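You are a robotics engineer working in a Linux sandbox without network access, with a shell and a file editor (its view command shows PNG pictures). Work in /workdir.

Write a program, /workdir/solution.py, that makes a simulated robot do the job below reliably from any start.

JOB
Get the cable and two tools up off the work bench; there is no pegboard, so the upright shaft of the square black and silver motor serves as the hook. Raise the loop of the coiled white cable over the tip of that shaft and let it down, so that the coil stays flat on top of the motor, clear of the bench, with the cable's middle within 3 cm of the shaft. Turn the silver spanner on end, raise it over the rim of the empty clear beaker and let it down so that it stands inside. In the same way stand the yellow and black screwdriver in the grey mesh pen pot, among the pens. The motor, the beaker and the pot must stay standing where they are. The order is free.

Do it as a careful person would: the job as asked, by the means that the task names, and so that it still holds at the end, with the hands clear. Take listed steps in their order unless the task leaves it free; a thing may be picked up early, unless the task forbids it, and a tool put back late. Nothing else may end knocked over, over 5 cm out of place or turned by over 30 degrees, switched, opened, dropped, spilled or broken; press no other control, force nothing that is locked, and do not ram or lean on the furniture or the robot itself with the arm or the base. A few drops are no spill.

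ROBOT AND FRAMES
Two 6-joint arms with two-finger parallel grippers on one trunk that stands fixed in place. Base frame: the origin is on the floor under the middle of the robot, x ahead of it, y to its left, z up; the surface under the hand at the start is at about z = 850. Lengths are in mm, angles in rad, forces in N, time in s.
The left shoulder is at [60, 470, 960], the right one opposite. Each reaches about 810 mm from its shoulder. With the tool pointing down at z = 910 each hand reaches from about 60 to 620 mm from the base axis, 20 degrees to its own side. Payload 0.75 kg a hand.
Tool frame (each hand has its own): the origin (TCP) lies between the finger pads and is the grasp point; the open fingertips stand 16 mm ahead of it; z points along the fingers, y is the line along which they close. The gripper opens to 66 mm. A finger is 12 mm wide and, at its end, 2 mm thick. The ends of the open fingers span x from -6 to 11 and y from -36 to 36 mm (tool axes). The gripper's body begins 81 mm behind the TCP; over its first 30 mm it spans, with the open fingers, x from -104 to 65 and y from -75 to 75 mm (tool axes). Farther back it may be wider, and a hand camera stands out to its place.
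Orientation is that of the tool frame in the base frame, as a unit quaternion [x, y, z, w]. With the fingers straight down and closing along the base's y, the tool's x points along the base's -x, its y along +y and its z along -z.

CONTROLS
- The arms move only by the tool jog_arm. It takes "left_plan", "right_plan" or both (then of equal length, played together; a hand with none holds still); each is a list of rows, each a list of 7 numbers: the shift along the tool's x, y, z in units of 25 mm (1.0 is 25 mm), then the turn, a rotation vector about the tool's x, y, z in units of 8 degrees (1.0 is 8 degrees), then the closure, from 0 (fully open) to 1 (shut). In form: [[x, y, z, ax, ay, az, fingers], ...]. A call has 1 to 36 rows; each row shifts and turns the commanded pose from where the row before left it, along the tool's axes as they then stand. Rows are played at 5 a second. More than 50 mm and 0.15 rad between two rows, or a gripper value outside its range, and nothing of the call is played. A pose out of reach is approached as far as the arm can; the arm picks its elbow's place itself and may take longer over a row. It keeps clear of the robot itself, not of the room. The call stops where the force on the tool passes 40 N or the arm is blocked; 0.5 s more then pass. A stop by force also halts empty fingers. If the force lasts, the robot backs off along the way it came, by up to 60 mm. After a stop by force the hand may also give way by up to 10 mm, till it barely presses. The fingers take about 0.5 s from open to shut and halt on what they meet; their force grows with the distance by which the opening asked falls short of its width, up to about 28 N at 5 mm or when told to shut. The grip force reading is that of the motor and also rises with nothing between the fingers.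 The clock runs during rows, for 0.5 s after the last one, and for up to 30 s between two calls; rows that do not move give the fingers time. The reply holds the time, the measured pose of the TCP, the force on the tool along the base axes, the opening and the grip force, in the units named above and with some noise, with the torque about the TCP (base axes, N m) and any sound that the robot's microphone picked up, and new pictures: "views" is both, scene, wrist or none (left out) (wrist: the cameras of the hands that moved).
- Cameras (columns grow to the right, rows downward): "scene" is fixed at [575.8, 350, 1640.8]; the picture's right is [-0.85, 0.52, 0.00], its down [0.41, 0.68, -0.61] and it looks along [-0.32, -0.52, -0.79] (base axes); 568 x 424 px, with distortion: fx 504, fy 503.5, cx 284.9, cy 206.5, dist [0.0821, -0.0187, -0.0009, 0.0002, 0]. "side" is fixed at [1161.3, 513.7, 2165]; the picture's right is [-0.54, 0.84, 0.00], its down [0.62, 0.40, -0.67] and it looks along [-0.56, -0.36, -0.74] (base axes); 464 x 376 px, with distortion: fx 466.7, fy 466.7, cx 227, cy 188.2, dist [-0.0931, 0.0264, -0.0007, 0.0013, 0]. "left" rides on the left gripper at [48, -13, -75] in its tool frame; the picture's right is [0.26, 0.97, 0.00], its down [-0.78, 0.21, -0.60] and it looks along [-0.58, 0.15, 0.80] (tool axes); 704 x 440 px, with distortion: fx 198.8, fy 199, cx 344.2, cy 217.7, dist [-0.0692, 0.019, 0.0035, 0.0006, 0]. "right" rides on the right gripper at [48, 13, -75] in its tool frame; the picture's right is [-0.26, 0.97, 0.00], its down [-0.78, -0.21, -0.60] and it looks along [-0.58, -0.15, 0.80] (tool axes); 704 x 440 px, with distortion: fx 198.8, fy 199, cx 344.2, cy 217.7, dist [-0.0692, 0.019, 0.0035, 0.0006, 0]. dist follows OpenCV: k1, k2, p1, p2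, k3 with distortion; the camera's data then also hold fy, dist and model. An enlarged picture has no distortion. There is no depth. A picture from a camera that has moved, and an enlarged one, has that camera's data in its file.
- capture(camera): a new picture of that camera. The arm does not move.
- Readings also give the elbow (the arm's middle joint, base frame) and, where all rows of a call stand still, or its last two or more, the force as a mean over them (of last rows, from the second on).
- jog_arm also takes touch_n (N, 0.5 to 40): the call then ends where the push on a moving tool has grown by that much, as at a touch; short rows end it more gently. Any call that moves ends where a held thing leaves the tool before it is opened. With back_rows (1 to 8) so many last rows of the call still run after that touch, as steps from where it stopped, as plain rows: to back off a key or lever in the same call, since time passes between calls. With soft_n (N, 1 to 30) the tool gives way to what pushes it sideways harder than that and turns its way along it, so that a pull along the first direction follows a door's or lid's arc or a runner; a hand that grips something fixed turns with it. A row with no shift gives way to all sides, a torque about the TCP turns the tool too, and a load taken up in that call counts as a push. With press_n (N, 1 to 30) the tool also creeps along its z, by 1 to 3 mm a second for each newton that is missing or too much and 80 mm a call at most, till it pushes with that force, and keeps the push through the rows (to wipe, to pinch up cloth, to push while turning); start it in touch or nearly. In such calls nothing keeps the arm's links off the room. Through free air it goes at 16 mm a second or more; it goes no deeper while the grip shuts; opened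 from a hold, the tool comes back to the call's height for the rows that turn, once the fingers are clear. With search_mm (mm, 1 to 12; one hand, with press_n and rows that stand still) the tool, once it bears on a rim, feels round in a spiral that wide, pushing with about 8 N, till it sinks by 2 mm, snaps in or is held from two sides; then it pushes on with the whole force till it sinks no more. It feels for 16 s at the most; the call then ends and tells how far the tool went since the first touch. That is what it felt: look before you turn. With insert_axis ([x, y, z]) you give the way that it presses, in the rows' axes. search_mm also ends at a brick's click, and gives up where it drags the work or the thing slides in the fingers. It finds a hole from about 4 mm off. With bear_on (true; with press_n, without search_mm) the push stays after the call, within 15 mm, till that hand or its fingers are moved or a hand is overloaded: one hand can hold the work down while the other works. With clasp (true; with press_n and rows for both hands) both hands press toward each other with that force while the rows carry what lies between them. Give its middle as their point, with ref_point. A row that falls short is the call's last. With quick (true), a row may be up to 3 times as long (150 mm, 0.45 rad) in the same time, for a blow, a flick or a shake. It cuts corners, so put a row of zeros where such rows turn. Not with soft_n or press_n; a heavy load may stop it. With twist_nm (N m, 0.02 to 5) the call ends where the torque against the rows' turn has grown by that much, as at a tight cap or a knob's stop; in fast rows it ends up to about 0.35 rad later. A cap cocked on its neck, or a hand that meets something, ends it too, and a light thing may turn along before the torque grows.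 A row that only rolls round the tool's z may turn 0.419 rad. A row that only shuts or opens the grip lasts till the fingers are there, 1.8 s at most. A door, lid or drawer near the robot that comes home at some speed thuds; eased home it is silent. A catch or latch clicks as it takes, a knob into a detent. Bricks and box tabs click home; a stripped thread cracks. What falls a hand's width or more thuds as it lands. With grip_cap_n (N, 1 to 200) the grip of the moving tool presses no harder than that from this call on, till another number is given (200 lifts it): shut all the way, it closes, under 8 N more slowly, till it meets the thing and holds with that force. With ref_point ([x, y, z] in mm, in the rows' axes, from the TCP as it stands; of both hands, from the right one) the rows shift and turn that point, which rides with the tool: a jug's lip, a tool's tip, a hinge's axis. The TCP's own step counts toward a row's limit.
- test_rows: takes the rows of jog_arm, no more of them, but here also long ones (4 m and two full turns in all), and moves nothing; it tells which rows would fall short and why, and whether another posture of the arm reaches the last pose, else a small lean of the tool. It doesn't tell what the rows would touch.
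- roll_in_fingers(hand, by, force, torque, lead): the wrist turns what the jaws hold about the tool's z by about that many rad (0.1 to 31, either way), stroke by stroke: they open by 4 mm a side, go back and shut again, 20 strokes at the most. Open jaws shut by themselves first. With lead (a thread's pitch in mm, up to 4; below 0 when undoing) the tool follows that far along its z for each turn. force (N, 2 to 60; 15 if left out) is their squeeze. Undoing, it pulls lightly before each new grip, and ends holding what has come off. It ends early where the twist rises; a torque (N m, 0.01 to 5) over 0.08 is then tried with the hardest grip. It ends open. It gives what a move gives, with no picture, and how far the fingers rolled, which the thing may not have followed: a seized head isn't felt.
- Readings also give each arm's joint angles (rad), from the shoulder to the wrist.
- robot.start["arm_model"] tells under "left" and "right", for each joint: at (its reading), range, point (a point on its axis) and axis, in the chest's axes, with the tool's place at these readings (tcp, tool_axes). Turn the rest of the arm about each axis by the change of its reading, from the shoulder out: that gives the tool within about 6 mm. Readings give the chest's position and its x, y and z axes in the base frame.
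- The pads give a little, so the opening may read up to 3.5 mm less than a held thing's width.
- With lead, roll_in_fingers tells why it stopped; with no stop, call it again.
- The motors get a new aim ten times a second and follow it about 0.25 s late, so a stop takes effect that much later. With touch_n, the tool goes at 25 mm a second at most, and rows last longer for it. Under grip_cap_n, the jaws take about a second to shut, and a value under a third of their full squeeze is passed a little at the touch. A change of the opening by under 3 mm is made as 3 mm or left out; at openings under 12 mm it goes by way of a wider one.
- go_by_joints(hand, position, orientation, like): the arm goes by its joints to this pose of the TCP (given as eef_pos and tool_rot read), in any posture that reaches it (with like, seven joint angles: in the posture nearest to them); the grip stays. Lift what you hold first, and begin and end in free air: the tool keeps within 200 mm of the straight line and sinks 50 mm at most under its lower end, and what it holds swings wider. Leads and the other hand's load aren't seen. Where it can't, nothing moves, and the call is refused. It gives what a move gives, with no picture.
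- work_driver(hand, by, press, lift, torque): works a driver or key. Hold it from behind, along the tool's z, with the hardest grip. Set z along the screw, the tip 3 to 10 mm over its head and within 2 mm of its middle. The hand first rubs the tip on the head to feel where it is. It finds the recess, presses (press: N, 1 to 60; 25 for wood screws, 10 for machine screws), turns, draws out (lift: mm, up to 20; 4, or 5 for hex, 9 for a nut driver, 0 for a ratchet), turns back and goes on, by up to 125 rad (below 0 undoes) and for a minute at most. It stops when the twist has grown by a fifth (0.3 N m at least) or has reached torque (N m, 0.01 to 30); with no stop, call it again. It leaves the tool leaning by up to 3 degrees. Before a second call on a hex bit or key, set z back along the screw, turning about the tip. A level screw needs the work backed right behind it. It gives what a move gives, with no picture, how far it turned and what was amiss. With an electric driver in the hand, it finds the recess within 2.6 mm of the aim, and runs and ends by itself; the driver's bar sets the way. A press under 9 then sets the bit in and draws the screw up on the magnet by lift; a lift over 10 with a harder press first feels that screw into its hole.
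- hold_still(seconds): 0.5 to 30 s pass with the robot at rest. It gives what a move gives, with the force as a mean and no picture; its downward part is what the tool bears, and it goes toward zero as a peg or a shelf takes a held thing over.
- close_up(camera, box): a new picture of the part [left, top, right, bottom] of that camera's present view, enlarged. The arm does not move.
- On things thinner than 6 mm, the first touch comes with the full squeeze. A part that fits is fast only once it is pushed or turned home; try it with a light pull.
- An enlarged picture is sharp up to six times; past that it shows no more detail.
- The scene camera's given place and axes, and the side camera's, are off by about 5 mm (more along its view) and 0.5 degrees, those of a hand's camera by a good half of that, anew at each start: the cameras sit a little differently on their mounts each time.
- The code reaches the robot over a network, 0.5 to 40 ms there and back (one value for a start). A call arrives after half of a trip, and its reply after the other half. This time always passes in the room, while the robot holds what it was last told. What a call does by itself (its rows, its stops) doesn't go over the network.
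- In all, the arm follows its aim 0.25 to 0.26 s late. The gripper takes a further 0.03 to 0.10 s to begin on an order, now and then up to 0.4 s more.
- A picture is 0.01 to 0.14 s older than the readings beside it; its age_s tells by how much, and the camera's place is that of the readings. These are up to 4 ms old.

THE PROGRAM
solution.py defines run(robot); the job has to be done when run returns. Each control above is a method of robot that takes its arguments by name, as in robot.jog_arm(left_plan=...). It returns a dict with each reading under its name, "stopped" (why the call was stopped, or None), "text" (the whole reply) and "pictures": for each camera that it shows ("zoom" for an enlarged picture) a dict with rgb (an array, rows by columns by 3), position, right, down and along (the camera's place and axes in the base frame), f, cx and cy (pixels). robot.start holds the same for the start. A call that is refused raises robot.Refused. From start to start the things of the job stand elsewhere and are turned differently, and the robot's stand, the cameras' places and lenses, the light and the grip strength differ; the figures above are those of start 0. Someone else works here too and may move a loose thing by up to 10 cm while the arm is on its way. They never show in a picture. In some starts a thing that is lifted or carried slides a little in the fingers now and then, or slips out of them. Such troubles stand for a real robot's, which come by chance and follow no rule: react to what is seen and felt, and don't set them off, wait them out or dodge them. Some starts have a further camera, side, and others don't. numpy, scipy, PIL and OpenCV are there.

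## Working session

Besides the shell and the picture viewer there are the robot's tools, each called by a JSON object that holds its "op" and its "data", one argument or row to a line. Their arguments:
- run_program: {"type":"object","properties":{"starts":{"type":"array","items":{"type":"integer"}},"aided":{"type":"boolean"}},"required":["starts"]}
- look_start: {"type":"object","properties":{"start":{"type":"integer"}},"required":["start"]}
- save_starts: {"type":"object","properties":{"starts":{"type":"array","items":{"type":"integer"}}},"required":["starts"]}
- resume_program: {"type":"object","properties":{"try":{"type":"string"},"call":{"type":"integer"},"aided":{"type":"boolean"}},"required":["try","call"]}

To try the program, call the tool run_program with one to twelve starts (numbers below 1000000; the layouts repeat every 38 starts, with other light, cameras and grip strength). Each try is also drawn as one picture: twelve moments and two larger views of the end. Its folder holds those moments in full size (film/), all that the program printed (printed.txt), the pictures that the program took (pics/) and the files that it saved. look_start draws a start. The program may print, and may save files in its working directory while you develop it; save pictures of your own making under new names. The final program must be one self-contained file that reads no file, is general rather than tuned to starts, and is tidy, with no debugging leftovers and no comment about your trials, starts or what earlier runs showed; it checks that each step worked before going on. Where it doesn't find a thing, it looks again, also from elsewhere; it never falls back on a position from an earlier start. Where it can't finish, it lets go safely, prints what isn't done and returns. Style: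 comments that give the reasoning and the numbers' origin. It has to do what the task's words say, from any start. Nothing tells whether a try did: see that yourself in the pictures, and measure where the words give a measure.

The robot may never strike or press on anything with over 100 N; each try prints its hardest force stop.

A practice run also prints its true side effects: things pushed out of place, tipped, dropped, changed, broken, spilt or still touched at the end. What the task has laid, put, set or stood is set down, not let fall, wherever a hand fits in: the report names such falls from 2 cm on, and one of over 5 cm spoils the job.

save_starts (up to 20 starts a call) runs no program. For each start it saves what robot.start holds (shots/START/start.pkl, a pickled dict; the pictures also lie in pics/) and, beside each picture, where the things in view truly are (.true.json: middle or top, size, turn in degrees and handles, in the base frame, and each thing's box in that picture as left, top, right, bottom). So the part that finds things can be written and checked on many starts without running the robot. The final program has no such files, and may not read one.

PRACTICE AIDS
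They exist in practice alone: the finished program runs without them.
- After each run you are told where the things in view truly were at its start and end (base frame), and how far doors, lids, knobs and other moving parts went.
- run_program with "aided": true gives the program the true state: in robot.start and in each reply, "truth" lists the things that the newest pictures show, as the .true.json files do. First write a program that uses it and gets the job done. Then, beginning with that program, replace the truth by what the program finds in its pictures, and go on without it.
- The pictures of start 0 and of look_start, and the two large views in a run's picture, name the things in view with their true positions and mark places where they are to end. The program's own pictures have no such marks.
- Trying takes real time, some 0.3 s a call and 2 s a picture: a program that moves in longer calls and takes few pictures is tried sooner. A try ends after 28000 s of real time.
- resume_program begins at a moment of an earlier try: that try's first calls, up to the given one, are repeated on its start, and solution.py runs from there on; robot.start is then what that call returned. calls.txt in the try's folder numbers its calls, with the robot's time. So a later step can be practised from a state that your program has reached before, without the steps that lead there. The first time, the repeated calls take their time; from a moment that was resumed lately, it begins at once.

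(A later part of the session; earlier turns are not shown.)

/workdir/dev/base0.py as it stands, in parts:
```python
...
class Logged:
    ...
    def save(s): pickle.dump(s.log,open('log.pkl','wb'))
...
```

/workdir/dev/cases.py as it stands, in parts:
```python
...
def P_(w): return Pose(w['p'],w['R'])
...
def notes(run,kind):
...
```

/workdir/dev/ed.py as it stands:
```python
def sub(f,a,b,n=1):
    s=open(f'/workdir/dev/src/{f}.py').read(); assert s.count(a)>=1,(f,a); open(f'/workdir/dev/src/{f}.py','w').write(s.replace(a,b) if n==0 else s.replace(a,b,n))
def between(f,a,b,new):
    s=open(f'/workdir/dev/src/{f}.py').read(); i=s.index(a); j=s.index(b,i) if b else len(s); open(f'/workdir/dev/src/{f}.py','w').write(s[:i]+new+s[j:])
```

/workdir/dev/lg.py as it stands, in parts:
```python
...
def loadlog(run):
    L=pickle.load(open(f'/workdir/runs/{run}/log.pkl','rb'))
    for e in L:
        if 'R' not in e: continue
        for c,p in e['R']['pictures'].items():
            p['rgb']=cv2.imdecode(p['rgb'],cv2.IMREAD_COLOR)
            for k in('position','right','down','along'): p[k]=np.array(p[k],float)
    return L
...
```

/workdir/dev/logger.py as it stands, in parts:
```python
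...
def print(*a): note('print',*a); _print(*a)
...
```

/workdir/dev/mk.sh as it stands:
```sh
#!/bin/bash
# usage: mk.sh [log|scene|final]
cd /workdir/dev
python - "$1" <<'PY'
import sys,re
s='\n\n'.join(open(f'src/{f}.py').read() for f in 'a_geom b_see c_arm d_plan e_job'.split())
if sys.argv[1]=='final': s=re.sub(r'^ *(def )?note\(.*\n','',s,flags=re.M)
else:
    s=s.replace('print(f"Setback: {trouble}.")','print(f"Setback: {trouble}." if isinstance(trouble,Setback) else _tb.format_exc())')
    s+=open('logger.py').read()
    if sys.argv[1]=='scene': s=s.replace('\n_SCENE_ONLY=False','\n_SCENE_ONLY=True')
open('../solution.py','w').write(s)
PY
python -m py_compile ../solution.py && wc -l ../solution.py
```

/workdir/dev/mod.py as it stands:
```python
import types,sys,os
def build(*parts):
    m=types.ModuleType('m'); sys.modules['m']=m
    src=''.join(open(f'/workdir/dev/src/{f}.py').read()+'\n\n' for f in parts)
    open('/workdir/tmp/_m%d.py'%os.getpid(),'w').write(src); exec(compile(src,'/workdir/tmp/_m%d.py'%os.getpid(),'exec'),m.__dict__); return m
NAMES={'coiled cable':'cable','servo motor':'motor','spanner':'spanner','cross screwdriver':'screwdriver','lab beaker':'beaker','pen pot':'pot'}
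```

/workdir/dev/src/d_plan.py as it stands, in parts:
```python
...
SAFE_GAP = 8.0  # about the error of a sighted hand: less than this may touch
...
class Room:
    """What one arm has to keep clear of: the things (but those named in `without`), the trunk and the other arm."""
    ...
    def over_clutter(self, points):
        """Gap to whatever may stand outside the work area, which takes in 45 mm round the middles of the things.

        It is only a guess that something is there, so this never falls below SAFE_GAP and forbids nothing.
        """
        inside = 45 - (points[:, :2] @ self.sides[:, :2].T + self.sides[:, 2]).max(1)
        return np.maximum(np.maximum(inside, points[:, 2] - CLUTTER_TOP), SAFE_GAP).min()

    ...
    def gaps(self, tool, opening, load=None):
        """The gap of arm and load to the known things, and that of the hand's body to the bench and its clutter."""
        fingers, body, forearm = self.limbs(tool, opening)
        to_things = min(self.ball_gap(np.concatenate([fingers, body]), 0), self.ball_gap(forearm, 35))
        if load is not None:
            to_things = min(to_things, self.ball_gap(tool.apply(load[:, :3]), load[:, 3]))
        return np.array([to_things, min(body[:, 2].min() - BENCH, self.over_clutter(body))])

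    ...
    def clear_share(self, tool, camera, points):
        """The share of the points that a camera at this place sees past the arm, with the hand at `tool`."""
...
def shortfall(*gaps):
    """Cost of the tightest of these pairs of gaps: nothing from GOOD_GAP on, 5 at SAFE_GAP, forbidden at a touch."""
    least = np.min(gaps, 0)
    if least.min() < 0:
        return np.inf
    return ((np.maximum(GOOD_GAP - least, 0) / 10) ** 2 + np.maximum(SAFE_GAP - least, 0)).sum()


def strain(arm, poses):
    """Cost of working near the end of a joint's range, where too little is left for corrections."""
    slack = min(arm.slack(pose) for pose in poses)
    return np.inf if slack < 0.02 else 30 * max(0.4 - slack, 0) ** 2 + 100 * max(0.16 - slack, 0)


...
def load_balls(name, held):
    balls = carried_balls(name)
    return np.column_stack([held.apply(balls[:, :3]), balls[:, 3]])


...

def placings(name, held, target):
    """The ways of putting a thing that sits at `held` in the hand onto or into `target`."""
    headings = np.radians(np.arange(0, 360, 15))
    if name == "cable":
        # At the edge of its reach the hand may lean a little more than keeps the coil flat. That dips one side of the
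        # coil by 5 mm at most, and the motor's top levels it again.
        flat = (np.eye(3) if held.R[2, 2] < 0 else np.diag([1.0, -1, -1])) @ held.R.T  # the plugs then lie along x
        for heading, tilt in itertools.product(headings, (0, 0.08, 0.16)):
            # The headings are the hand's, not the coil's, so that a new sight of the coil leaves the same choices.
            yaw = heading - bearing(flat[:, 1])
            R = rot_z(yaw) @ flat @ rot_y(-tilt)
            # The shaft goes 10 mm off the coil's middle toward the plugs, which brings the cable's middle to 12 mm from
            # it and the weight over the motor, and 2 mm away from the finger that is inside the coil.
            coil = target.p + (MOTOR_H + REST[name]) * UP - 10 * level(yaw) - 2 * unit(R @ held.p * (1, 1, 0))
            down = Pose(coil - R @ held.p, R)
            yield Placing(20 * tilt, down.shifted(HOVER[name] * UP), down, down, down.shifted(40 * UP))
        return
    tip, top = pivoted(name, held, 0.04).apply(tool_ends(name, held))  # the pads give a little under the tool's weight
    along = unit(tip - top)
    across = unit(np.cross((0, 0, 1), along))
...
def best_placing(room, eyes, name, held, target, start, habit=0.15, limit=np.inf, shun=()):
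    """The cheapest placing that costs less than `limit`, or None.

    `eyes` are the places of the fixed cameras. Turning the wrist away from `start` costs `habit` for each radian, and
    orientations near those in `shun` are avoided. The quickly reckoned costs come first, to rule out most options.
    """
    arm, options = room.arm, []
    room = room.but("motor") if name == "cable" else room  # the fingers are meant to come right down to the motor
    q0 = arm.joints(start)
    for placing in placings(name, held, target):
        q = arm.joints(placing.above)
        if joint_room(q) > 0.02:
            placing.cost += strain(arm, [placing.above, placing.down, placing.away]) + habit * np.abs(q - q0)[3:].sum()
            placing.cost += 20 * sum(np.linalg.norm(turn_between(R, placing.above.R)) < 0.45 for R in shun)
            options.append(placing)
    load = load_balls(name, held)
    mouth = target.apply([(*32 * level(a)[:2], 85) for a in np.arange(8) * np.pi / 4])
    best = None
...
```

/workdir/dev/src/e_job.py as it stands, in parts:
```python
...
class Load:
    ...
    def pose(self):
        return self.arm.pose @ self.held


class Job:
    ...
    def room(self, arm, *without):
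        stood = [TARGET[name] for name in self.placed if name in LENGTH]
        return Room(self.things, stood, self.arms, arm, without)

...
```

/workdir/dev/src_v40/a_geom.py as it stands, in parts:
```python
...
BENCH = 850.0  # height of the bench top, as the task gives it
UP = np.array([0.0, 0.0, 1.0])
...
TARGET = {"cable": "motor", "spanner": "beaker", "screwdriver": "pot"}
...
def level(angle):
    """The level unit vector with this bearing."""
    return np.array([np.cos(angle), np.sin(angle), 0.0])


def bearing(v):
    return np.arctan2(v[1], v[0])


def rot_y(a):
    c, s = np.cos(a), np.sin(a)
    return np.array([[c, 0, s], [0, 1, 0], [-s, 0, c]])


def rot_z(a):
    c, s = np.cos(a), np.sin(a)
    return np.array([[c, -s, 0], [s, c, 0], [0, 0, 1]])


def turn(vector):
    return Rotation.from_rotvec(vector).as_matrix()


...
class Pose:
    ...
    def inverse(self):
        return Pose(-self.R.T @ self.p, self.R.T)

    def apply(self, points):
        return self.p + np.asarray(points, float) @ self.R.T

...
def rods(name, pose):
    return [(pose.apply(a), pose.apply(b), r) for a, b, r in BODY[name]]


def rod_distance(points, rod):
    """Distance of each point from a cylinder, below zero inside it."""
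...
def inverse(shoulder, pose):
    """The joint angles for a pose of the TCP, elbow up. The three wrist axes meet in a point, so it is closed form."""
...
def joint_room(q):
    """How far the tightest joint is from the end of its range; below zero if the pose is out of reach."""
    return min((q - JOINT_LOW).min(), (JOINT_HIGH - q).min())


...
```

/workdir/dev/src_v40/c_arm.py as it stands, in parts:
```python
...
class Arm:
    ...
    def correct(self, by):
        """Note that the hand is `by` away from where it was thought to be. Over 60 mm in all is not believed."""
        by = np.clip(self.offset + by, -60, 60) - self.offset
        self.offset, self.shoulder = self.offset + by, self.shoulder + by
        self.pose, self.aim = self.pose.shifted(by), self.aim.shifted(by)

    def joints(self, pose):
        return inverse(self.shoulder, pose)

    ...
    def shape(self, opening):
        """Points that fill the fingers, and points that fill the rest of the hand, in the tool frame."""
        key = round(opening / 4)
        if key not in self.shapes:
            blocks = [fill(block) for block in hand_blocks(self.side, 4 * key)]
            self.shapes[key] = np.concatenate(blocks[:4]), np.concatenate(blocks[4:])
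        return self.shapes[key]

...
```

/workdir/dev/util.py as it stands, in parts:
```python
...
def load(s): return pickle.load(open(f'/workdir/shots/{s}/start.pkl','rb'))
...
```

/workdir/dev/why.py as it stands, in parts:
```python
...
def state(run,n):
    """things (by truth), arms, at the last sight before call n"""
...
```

```bash
cd /workdir/dev; cat why.py; python - <<'E'
from lg import *
from PIL import Image
L=loadlog('042_start709'); ims=[]
for e in L:
    if e.get('n') in (146,147,158,159) and 'R' in e:
        im=e['R']['pictures']['zoom']['rgb']; h=620; ims.append(cv2.resize(im,(int(im.shape[1]*h/im.shape[0]),h)))
Image.fromarray(np.hstack(ims)).save('../tmp/a.png'); print(len(ims))
E
python lg.py 042_start704 20 62 | cut -c1-170
```

```text
from cases import *
import types
def state(run,n):
    """things (by truth), arms, at the last sight before call n"""
    L=pickle.load(open(f'/workdir/runs/{run}/log.pkl','rb'))
    T={}; pens=[]; S=None
    for e in L:
        if 'R' in e:
            if S is None: S=e['R']
            if e['n']>n: break
            last=e['R'] if 'left_eef_pos' in e['R'] else last
            for t in e['R'].get('truth',[]):
                if t['name'] in NAMES and 'centre' in t: T[NAMES[t['name']]]=t
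                if t['name']=='ballpoint pen' and e['n']==0: pens.append(t['centre'])
    th={}
    def P(n,z,off=0,dy=0):
        t=T[n]; y=np.radians(t['yaw']); return Pose(np.array([t['centre'][0]+off*np.cos(y),t['centre'][1]+off*np.sin(y),z]),rot_z(y+dy))
    th['cable']=P('cable',T['cable']['centre'][2]-1,-21.5); th['motor']=P('motor',850); th['spanner']=P('spanner',854,0,np.pi); th['screwdriver']=P('screwdriver',865)
    th['beaker']=P('beaker',850,2); th['pot']=P('pot',850); th['pot'].R=rot_z(bearing(np.array(pens[0])-th['pot'].p))
    rob=types.SimpleNamespace(start=S); arms=[Arm(rob,s) for s in('left','right')]
    for a in arms: a.read(last)
    eyes=[np.array(S['pictures'][c]['position']) for c in('scene','side')]
    return th,arms,eyes
if __name__=='__main__':
    run,n=sys.argv[1],int(sys.argv[2])
    c=[c for c in notes(run,'sight') if c['n']<=n][-1]; w=c['w']; name=w[1]
    th,arms,eyes=state(run,c['n']); hand=P_(w[10]); arm=min(arms,key=lambda a:np.linalg.norm(a.pose.p-hand.p))
    arm.correct(hand.p-arm.pose.p); seen=P_(w[6]); th[TARGET[name]]=P_(w[7])
    held0=hand.inverse()@P_(w[5])
    if name=='cable': arm.correct(((seen@held0.inverse()).p-arm.pose.p)*(1,1,0))
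    held=arm.pose.inverse()@seen; print('offset',arm.offset)
    room=Room(th,[],arms,arm,(name,))
    for H in (held0,held):
        print('held',H.p)
        for p in placings(name,H,th[TARGET[name]]):
            q=arm.joints(p.above)
            if joint_room(q)>-0.4: print(fm(dict(p=p.above.p,R=p.above.R)),np.round(q*57.3),'slack',['%.2f'%arm.slack(x) for x in(p.above,p.down,p.away)],[room.gaps(x,LET_GO[name]).round() for x in (p.above,p.down,p.away)])
        b=best_placing(room,eyes,name,H,th[TARGET[name]],arm.pose,3.0); print(b and b.cost)
4
20 t55 r 6 P d0 c0.48 [228.4  12.3 862.4] w 34.0 F [-0.2 -2.3  8.2] 
     # down cable -3.60 <221 18 866 az-112 el0> <221 18 862 az-112 el0>  TRUE [248 -17 857] -90
21 capture right
     # hover cable 0.75 0.78 <248 5 856 az-82 el0> <240 10 856 az-78 el0> P <221 18 866 az-112 el0> 0.74  TRUE [248 -17 857] -90
22 t56 r 2  d20 c0.48 [226.3   7.2 864.2] w 34.0 F [-2.5 -9.5 -5.7] 
23 t57 r 2  d21 c0.48 [217.7  13.7 873.9] w 34.0 F [-1.6 -2.3 -8.8] 
24 t58 r 1  d9 c0.48 [217.7  15.4 883.1] w 34.0 F [ 1.   3.2 -5.8] 
25 t62 r 16 P d0 c0.48 [219.7  20.6 866.4] w 34.0 F [0.1 4.4 5.3] 
26 t63 r 6 P d0 c0.48 [219.9  20.8 862.9] w 34.0 F [-0.2  2.1  9.4] 
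27 t65 r 6 P d0 c0.48 [219.9  20.7 863. ] w 33.8 F [0.2 3.5 8.7] 
     # down cable 0.60 <220 16 866 az-108 el0> <221 22 867 az-108 el-2>  TRUE [248 -17 857] -90
28 capture right
     # hover cable 0.69 0.72 <248 5 856 az-78 el0> <253 6 856 az-82 el0> P <221 22 866 az-108 el-2> 0.69  TRUE [248 -17 857] -90
29 t67 r 6 P d0 c1.00 [220.8  20.3 862.7] w 12.5 F [1.  5.6 8.1] 
     # shut cable 12.50 <217 21 866 az-108 el-2>  TRUE [242 -19 857] -95
30 t70 r 11  d130 c1.00 [219.4  18.8 969.7] w 11.8 F [-0.3 -3.  -8.9] 
31 t76 r 24  d201 c1.00 [ 414.7  -87.6 1006.3] w 11.8 F [-6.6 -6.  -1. ] 
32 t77 r 2  d22 c1.00 [418.1 -88.7 986.3] w 11.5 F [2.5 1.9 5.8] 
33 close_up scene [146, 241, 388, 424]
34 close_up side [216, 144, 331, 246]
     # sight cable 0.55 0.72 1 <440 -68 976 az-15 el0> <440 -74 976 az-29 el-3> <449 -68 850 az5 el0> [P] False <418 -89 986 az-45 el0>  TRUE [457 -83 979] -28
35 capture right
     # below cable 0.56 [-2.3  4.5 -2. ] P  TRUE [457 -83 977] -28
36 t80 r 9  d4 c1.00 [421.1 -90.6 983.6] w 11.5 F [2.  0.6 4.2] 
37 close_up scene [146, 241, 388, 424]
38 close_up side [216, 144, 331, 246]
     # sight cable 0.56 0.89 1 <436 -66 972 az-14 el0> <438 -70 972 az-14 el4> <449 -68 850 az5 el0> [P] False <415 -86 982 az-29 el3>  TRUE [457 -75 977] -13
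39 capture right
     # below cable 0.50 [ 2.9 -1.1 14. ] P  TRUE [457 -75 977] -13
40 t83 r 5  d9 c1.00 [422.9 -92.8 972.6] w 11.5 F [-14.3 -14.8  -5. ] 
41 close_up scene [146, 241, 388, 424]
42 close_up side [216, 144, 331, 246]
     # sight cable 0.52 0.83 1 <436 -69 971 az0 el0> <437 -69 971 az1 el2> <449 -68 850 az5 el0> [P] False <421 -94 985 az-14 el0>  TRUE [451 -69 962] 3
43 capture right
     # below cable 0.52 [-5.4  2.5 -8. ] P  TRUE [452 -69 962] 3
44 t92 r 36  d51 c1.00 [ 451.3  -35.9 1019.9] w 11.5 F [-4.4 -4.8  1.5] 
45 t94 r 6  d32 c1.00 [454.5 -32.1 989.6] w 11.5 F [1.2 2.2 4.9] 
46 close_up scene [146, 241, 388, 424]
47 close_up side [216, 144, 331, 246]
     # sight cable 0.27 0.83 1 <457 -59 977 az-135 el-9> <470 -63 977 az-134 el-8> <449 -68 850 az5 el0> [P] False <448 -32 994 az-151 el-11>  TRUE [452 -74 974] -135
48 t98 r 11  d20 c1.00 [435.  -38.8 986.9] w 11.5 F [4.7 3.9 7.1] 
49 close_up scene [146, 241, 388, 424]
50 close_up side [216, 144, 331, 246]
     # sight cable 0.44 0.78 1 <449 -58 975 az-106 el-8> <460 -58 975 az-106 el-14> <449 -68 850 az5 el0> [P] False <428 -39 991 az-122 el-10>  TRUE [451 -76 973] -106
51 capture right
     # below cable 0.34 [-1.9  3.7  2. ] P  TRUE [451 -76 972] -106
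52 t106 r 32  d67 c1.00 [484.5 -58.9 982.1] w 11.5 F [-6.9 -5.2  0.5] 
53 close_up scene [146, 241, 388, 424]
54 close_up side [216, 144, 331, 246]
     # sight cable 0.63 0.67 1 <459 -70 971 az152 el0> <466 -75 971 az153 el8> <449 -68 850 az5 el0> [P] False <485 -55 988 az137 el6>  TRUE [444 -69 977] 155
55 capture right
     # below cable 0.43 [-2.6  3.   0. ] P  TRUE [444 -69 976] 155
56 t111 r 16  d48 c1.00 [462.9 -35.  986.1] w 11.5 F [5.  5.4 7.4] 
57 close_up scene [146, 241, 388, 424]
58 close_up side [216, 144, 331, 246]
     # sight cable 0.33 0.67 1 <460 -65 976 az-166 el-8> <472 -70 976 az-165 el-13> <449 -68 850 az5 el0> [P] False <468 -38 992 az177 el-13>  TRUE [440 -73 969] -165
59 capture right
     # below cable 0.52 [ -9.8   4.  -10. ] P  TRUE [440 -73 968] -165
60 t120 r 36  d91 c1.00 [ 459.   -98.6 1024.6] w 11.5 F [-16.7 -15.3  -8.2] 
61 t122 r 6  d34 c1.00 [461.4 -97.  992.1] w 11.5 F [-4.9 -5.9  0.1] 
62 close_up scene [146, 241, 388, 424]
```

View /workdir/tmp/a.png

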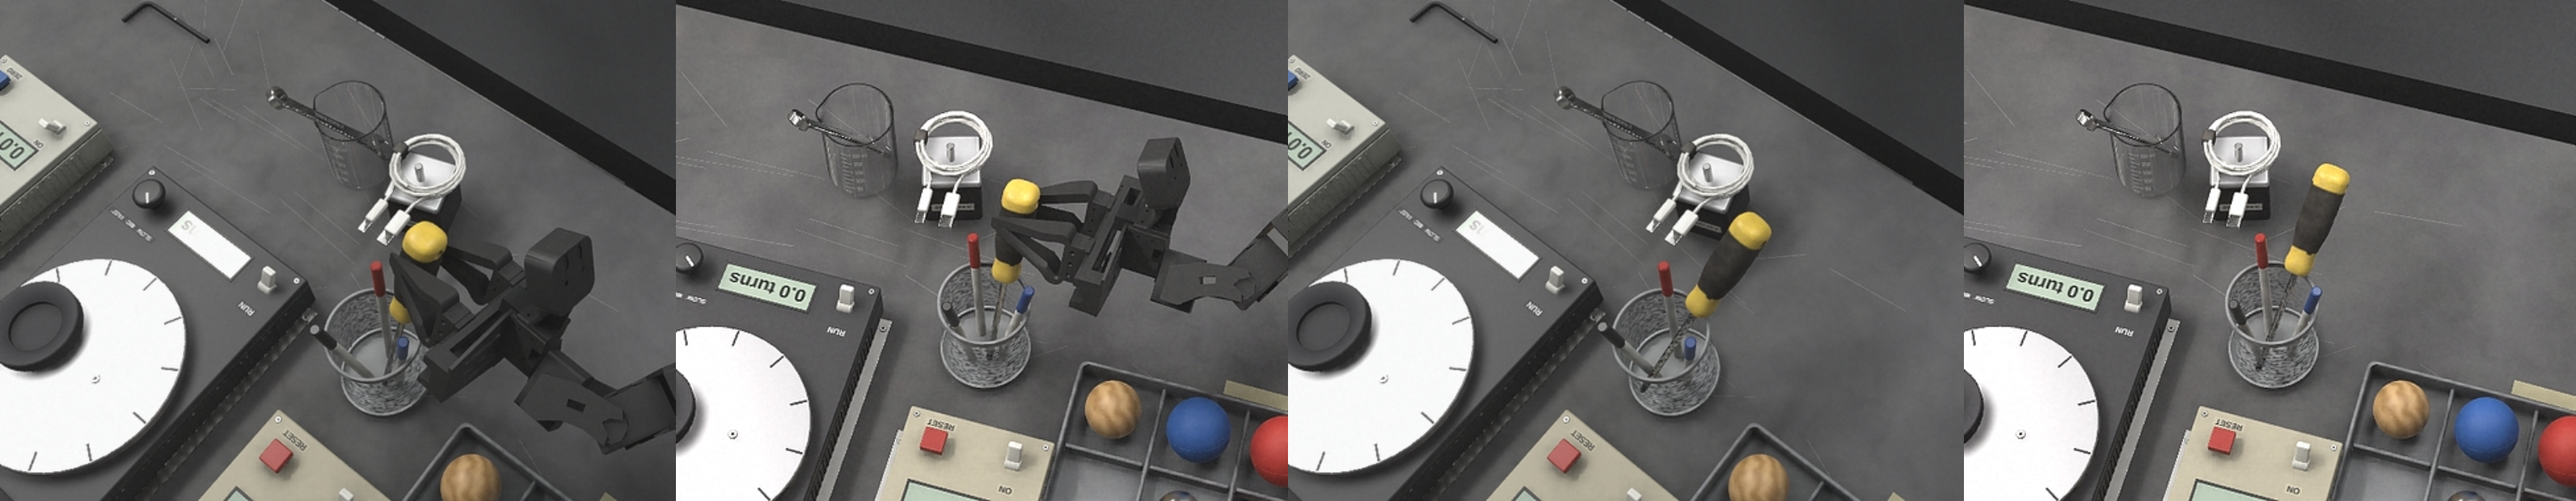

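```bash
cd /workdir/dev; python - <<'E'
import glob,pickle,numpy as np,os
from mod import NAMES
rows=[]
for f in sorted(glob.glob('/workdir/runs/0[2-4]*/log.pkl')):
    run=f.split('/')[-2]
    if int(run[:3])<28: continue
    try: L=pickle.load(open(f,'rb'))
    except Exception as e: continue
    T={}
    for e in L:
        if 'R' in e:
            for t in e['R'].get('truth',[]):
                if t['name'] in NAMES and 'centre' in t: T[NAMES[t['name']]]=np.array(t['centre'])
    if 'pot' in T and 'screwdriver' in T: rows.append((round(float(np.hypot(*(T['pot']-T['screwdriver'])[:2])),1),round(float(T['screwdriver'][2])),run))
rows.sort(); print(len(rows)); print(np.percentile([r[0] for r in rows],[0,10,50,90,95])); print(rows[-12:])
E
cat > cost.py <<'E'
from why import *
run=sys.argv[1]
for n in map(int,sys.argv[2:]):
    c=[c for c in notes(run,'sight') if c['n']<=n][-1]; w=c['w']; name=w[1]
    th,arms,eyes=state(run,c['n']); hand=P_(w[10]); arm=min(arms,key=lambda a:np.linalg.norm(a.pose.p-hand.p))
    arm.correct(hand.p-arm.pose.p); seen=P_(w[6]); th[TARGET[name]]=P_(w[7]); target=th['motor']
    held0=hand.inverse()@P_(w[5]); arm.correct(((seen@held0.inverse()).p-arm.pose.p)*(1,1,0))
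    held=arm.pose.inverse()@seen; room=Room(th,[],arms,arm,(name,'motor')); q0=arm.joints(arm.pose); load=load_balls(name,held)
    print('call',n,'hand',fm(dict(p=arm.pose.p,R=arm.pose.R)),np.round(q0*57.3))
    mouth = target.apply([(*32 * level(a)[:2], 85) for a in np.arange(8) * np.pi / 4])
    for p in placings(name,held,target):
        q=arm.joints(p.above)
        if p.cost or joint_room(q)<0.02: continue
        plugs = p.down.apply(load[-4:, :3]); under = plugs * (1, 1, 0) + (BENCH + 10) * UP
        others = [rod for other, pose in room.things.items() if other not in ("cable", "motor") for rod in rods(other, pose)]
        crowd=min(rod_distance(under, rod).min() for rod in others)
        sh=[[round(room.clear_share(p.above, eye, pts),2) for pts in (p.above.apply(load[:,:3]),mouth)] for eye in eyes]
        g=[room.gaps(p.above,20),room.gaps(p.down,20),(crowd, room.over_clutter(plugs) + SAFE_GAP)]
        print('  az%5d'%np.degrees(bearing(p.above.R[:,0])),'strain %.1f'%strain(arm,[p.above,p.down,p.away]),'habit %.1f'%(3*np.abs(q-q0)[3:].sum()),'crowd %d %.1f'%(crowd,(max(80-crowd,0)/30)**2),'short %.1f'%shortfall(*g),np.min(g,0).round(),sh)
E
python cost.py 042_start704 34 42
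```

```text
95
[ 14.3   15.2   18.4   77.68 170.85]
[(25.0, 946, '036_start413'), (35.8, 951, '042_start709'), (105.6, 865, '035_start271'), (147.2, 865, '035_start228'), (156.2, 865, '035_start225'), (157.8, 865, '035_start322'), (170.1, 865, '035_start138'), (172.6, 865, '035_start251'), (244.8, 865, '035_start218'), (244.8, 865, '035_start332'), (316.3, 62, '034_start343'), (492.7, 863, '031_start218')]
call 34 hand <414 -89 986 az-45 el0> [ 47.  36.  51.   0.  93. -88.]
  az  -59 strain 1.6 habit 1.4 crowd 55 0.7 short 2.7 [21. 16.] [[np.float64(0.75), np.float64(0.88)], [np.float64(0.0), np.float64(0.38)]]
  az  -44 strain 0.5 habit 0.4 crowd 70 0.1 short 2.3 [24. 16.] [[np.float64(0.69), np.float64(1.0)], [np.float64(0.12), np.float64(0.38)]]
  az  -29 strain 0.1 habit 0.9 crowd 82 0.0 short 2.0 [35. 16.] [[np.float64(0.75), np.float64(1.0)], [np.float64(0.25), np.float64(0.75)]]
  az  -14 strain 0.0 habit 1.9 crowd 95 0.0 short 2.0 [38. 16.] [[np.float64(0.81), np.float64(1.0)], [np.float64(0.12), np.float64(0.62)]]
  az    0 strain 0.0 habit 2.8 crowd 96 0.0 short 2.0 [35. 16.] [[np.float64(0.69), np.float64(1.0)], [np.float64(0.06), np.float64(0.38)]]
  az   15 strain 0.0 habit 3.6 crowd 84 0.0 short 2.0 [27. 16.] [[np.float64(0.69), np.float64(0.88)], [np.float64(0.0), np.float64(0.38)]]
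  az   30 strain 4.2 habit 4.4 crowd 71 0.1 short 2.1 [27. 16.] [[np.float64(0.56), np.float64(0.62)], [np.float64(0.38), np.float64(0.75)]]
  az   60 strain 2.5 habit 13.2 crowd 39 1.8 short 2.0 [40. 16.] [[np.float64(0.31), np.float64(0.38)], [np.float64(0.75), np.float64(1.0)]]
call 42 hand <421 -95 985 az-14 el0> [  48.   43.   41.   -4.  103. -118.]
  az   89 strain 13.3 habit 13.9 crowd 18 4.2 short 1.4 [18. 29.] [[np.float64(0.0), np.float64(0.0)], [np.float64(0.75), np.float64(1.0)]]
  az  104 strain 17.6 habit 13.1 crowd 19 4.0 short 1.0 [20. 44.] [[np.float64(0.0), np.float64(0.0)], [np.float64(0.69), np.float64(1.0)]]
  az    0 strain 16.2 habit 1.2 crowd 96 0.0 short 2.0 [40. 16.] [[np.float64(0.56), np.float64(0.88)], [np.float64(0.25), np.float64(0.75)]]
  az   14 strain 12.3 habit 2.0 crowd 83 0.0 short 2.0 [34. 16.] [[np.float64(0.56), np.float64(0.62)], [np.float64(0.31), np.float64(0.75)]]
  az   29 strain 9.8 habit 2.7 crowd 71 0.1 short 2.0 [34. 16.] [[np.float64(0.31), np.float64(0.62)], [np.float64(0.5), np.float64(0.62)]]
  az   59 strain 8.8 habit 15.4 crowd 39 1.8 short 2.0 [40. 16.] [[np.float64(0.38), np.float64(0.38)], [np.float64(0.69), np.float64(1.0)]]
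  az   74 strain 10.4 habit 14.7 crowd 25 3.3 short 2.2 [26. 16.] [[np.float64(0.19), np.float64(0.38)], [np.float64(0.62), np.float64(1.0)]]
```

```bash
cd /workdir/dev; python - <<'E'
from ed import *
sub('d_plan','''def placings(name, held, target):
    """The ways of putting a thing that sits at `held` in the hand onto or into `target`."""
''','''def placings(arm, name, held, target):
    """The ways of putting a thing that sits at `held` in the hand onto or into `target`."""
''')
sub('d_plan','''        # At the edge of its reach the hand may lean a little more than keeps the coil flat. That dips one side of the
        # coil by 5 mm at most, and the motor's top levels it again.
''','''        # At the edge of its reach the hand may lean outward a little more than keeps the coil flat. That dips one side
        # of the coil by 5 mm at most, and the motor's top levels it again.
        pitch_axis = level(bearing(target.p - arm.shoulder) - np.pi / 2)
''')
sub('d_plan','''            R = rot_z(yaw) @ flat @ rot_y(-tilt)
''','''            R = turn(tilt * pitch_axis) @ rot_z(yaw) @ flat
''')
sub('d_plan','''in placings(name, held, target):''','''in placings(arm, name, held, target):''')
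E
sed -i 's/placings(name,held,target)/placings(arm,name,held,target)/; s/if p.cost or joint_room/if joint_room/; s/print(.  az%5d.%/print(p.cost,"  az%5d"%/' cost.py; sed -i 's/placings(name,H,/placings(arm,name,H,/' why.py
awk 'length>120' src/*.py | grep -v "note("; python cost.py 042_start704 42 | sed 's/np.float64//g' | head -40;  python pt2.py "range(38)" > ../tmp/pt_after4.txt; diff <(cut -d' ' -f1-22 ../tmp/pt_after3.txt | sed 's/ t .*//') <(sed 's/ t .*//' ../tmp/pt_after4.txt) | head -20; grep -vc "ok 9" ../tmp/pt_after4.txt
```

```text
call 42 hand <421 -95 985 az-14 el0> [  48.   43.   41.   -4.  103. -118.]
0   az   89 strain 13.3 habit 13.9 crowd 18 4.2 short 1.4 [18. 29.] [[(0.0), (0.0)], [(0.75), (1.0)]]
1.6   az   89 strain 0.5 habit 14.5 crowd 18 4.2 short 1.3 [18. 29.] [[(0.12), (0.38)], [(0.69), (1.0)]]
3.2   az   89 strain 0.0 habit 15.0 crowd 18 4.2 short 1.3 [19. 29.] [[(0.31), (0.5)], [(0.62), (0.88)]]
0   az  104 strain 17.6 habit 13.1 crowd 19 4.0 short 1.0 [20. 44.] [[(0.0), (0.0)], [(0.69), (1.0)]]
1.6   az  104 strain 0.7 habit 13.7 crowd 19 4.0 short 1.0 [20. 44.] [[(0.0), (0.12)], [(0.69), (1.0)]]
3.2   az  104 strain 0.0 habit 14.2 crowd 19 4.0 short 1.0 [20. 44.] [[(0.12), (0.25)], [(0.62), (1.0)]]
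1.6   az  119 strain 1.0 habit 12.8 crowd 18 4.2 short 1.4 [18. 57.] [[(0.12), (0.25)], [(0.69), (1.0)]]
3.2   az  119 strain 0.0 habit 13.3 crowd 18 4.2 short 1.4 [18. 57.] [[(0.12), (0.38)], [(0.69), (1.0)]]
1.6   az  134 strain 1.4 habit 12.2 crowd 26 3.2 short 0.1 [26. 69.] [[(0.12), (0.25)], [(0.81), (1.0)]]
3.2   az  134 strain 0.0 habit 12.7 crowd 26 3.2 short 0.1 [26. 68.] [[(0.19), (0.38)], [(0.69), (1.0)]]
1.6   az  149 strain 3.4 habit 11.5 crowd 40 1.7 short 0.0 [41. 73.] [[(0.06), (0.12)], [(0.81), (1.0)]]
3.2   az  149 strain 0.1 habit 12.0 crowd 40 1.7 short 0.0 [41. 67.] [[(0.12), (0.38)], [(0.75), (1.0)]]
1.6   az  164 strain 7.8 habit 10.7 crowd 58 0.5 short 0.0 [43. 72.] [[(0.0), (0.0)], [(0.75), (1.0)]]
3.2   az  164 strain 0.3 habit 11.2 crowd 58 0.5 short 0.0 [46. 67.] [[(0.06), (0.12)], [(0.69), (1.0)]]
1.6   az  179 strain 12.1 habit 10.0 crowd 66 0.2 short 0.0 [41. 73.] [[(0.0), (0.0)], [(0.88), (1.0)]]
3.2   az  179 strain 0.4 habit 10.5 crowd 66 0.2 short 0.0 [45. 67.] [[(0.0), (0.0)], [(0.81), (1.0)]]
1.6   az -165 strain 15.9 habit 9.2 crowd 48 1.1 short 0.0 [41. 73.] [[(0.19), (0.38)], [(0.88), (1.0)]]
3.2   az -165 strain 0.6 habit 9.7 crowd 49 1.1 short 0.0 [42. 69.] [[(0.19), (0.5)], [(0.81), (1.0)]]
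3.2   az -150 strain 0.7 habit 8.8 crowd 33 2.4 short 0.0 [34. 69.] [[(0.31), (0.62)], [(0.75), (1.0)]]
3.2   az -135 strain 0.8 habit 8.0 crowd 23 3.5 short 0.4 [24. 57.] [[(0.31), (0.75)], [(0.69), (1.0)]]
3.2   az -120 strain 0.8 habit 7.1 crowd 22 3.6 short 0.5 [23. 44.] [[(0.5), (0.62)], [(0.5), (1.0)]]
1.6   az -105 strain 18.3 habit 5.7 crowd 20 3.9 short 0.9 [21. 28.] [[(0.31), (0.5)], [(0.31), (1.0)]]
3.2   az -104 strain 0.7 habit 6.2 crowd 21 3.8 short 0.8 [21. 27.] [[(0.56), (0.62)], [(0.31), (1.0)]]
1.6   az  -90 strain 15.2 habit 4.8 crowd 25 3.3 short 2.1 [26. 16.] [[(0.44), (0.62)], [(0.31), (0.88)]]
3.2   az  -89 strain 0.6 habit 5.2 crowd 26 3.2 short 2.1 [26. 16.] [[(0.5), (0.62)], [(0.25), (0.88)]]
1.6   az  -75 strain 11.2 habit 3.9 crowd 38 1.9 short 2.0 [36. 16.] [[(0.56), (0.75)], [(0.31), (0.75)]]
3.2   az  -74 strain 0.4 habit 4.3 crowd 38 1.9 short 2.0 [39. 16.] [[(0.62), (0.75)], [(0.31), (0.75)]]
1.6   az  -60 strain 6.9 habit 2.9 crowd 55 0.7 short 2.0 [35. 16.] [[(0.62), (0.88)], [(0.12), (0.62)]]
3.2   az  -59 strain 0.3 habit 3.4 crowd 55 0.7 short 2.0 [36. 16.] [[(0.69), (0.88)], [(0.06), (0.62)]]
1.6   az  -45 strain 2.5 habit 2.0 crowd 70 0.1 short 2.0 [33. 16.] [[(0.62), (1.0)], [(0.25), (0.75)]]
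3.2   az  -45 strain 0.1 habit 2.5 crowd 70 0.1 short 2.0 [34. 16.] [[(0.69), (1.0)], [(0.19), (0.75)]]
1.6   az  -30 strain 1.3 habit 1.1 crowd 83 0.0 short 2.0 [35. 16.] [[(0.69), (1.0)], [(0.25), (0.75)]]
3.2   az  -30 strain 0.0 habit 1.6 crowd 82 0.0 short 2.0 [40. 16.] [[(0.69), (1.0)], [(0.25), (0.62)]]
1.6   az  -15 strain 0.9 habit 0.2 crowd 95 0.0 short 2.0 [39. 16.] [[(0.81), (1.0)], [(0.25), (0.62)]]
3.2   az  -15 strain 0.0 habit 0.7 crowd 95 0.0 short 2.0 [38. 16.] [[(0.81), (1.0)], [(0.19), (0.62)]]
0   az    0 strain 16.2 habit 1.2 crowd 96 0.0 short 2.0 [40. 16.] [[(0.56), (0.88)], [(0.25), (0.75)]]
1.6   az    0 strain 0.7 habit 1.1 crowd 96 0.0 short 2.0 [37. 16.] [[(0.69), (0.88)], [(0.12), (0.5)]]
3.2   az    0 strain 0.0 habit 1.5 crowd 96 0.0 short 2.0 [36. 16.] [[(0.75), (1.0)], [(0.06), (0.38)]]
0   az   14 strain 12.3 habit 2.0 crowd 83 0.0 short 2.0 [34. 16.] [[(0.56), (0.62)], [(0.31), (0.75)]]
39,42d38
< 
< real	0m24.361s
< user	0m46.037s
< sys	0m0.722s
0
```

```bash
cd /workdir/dev; ./mk.sh log
```

```text
1799 ../solution.py
```

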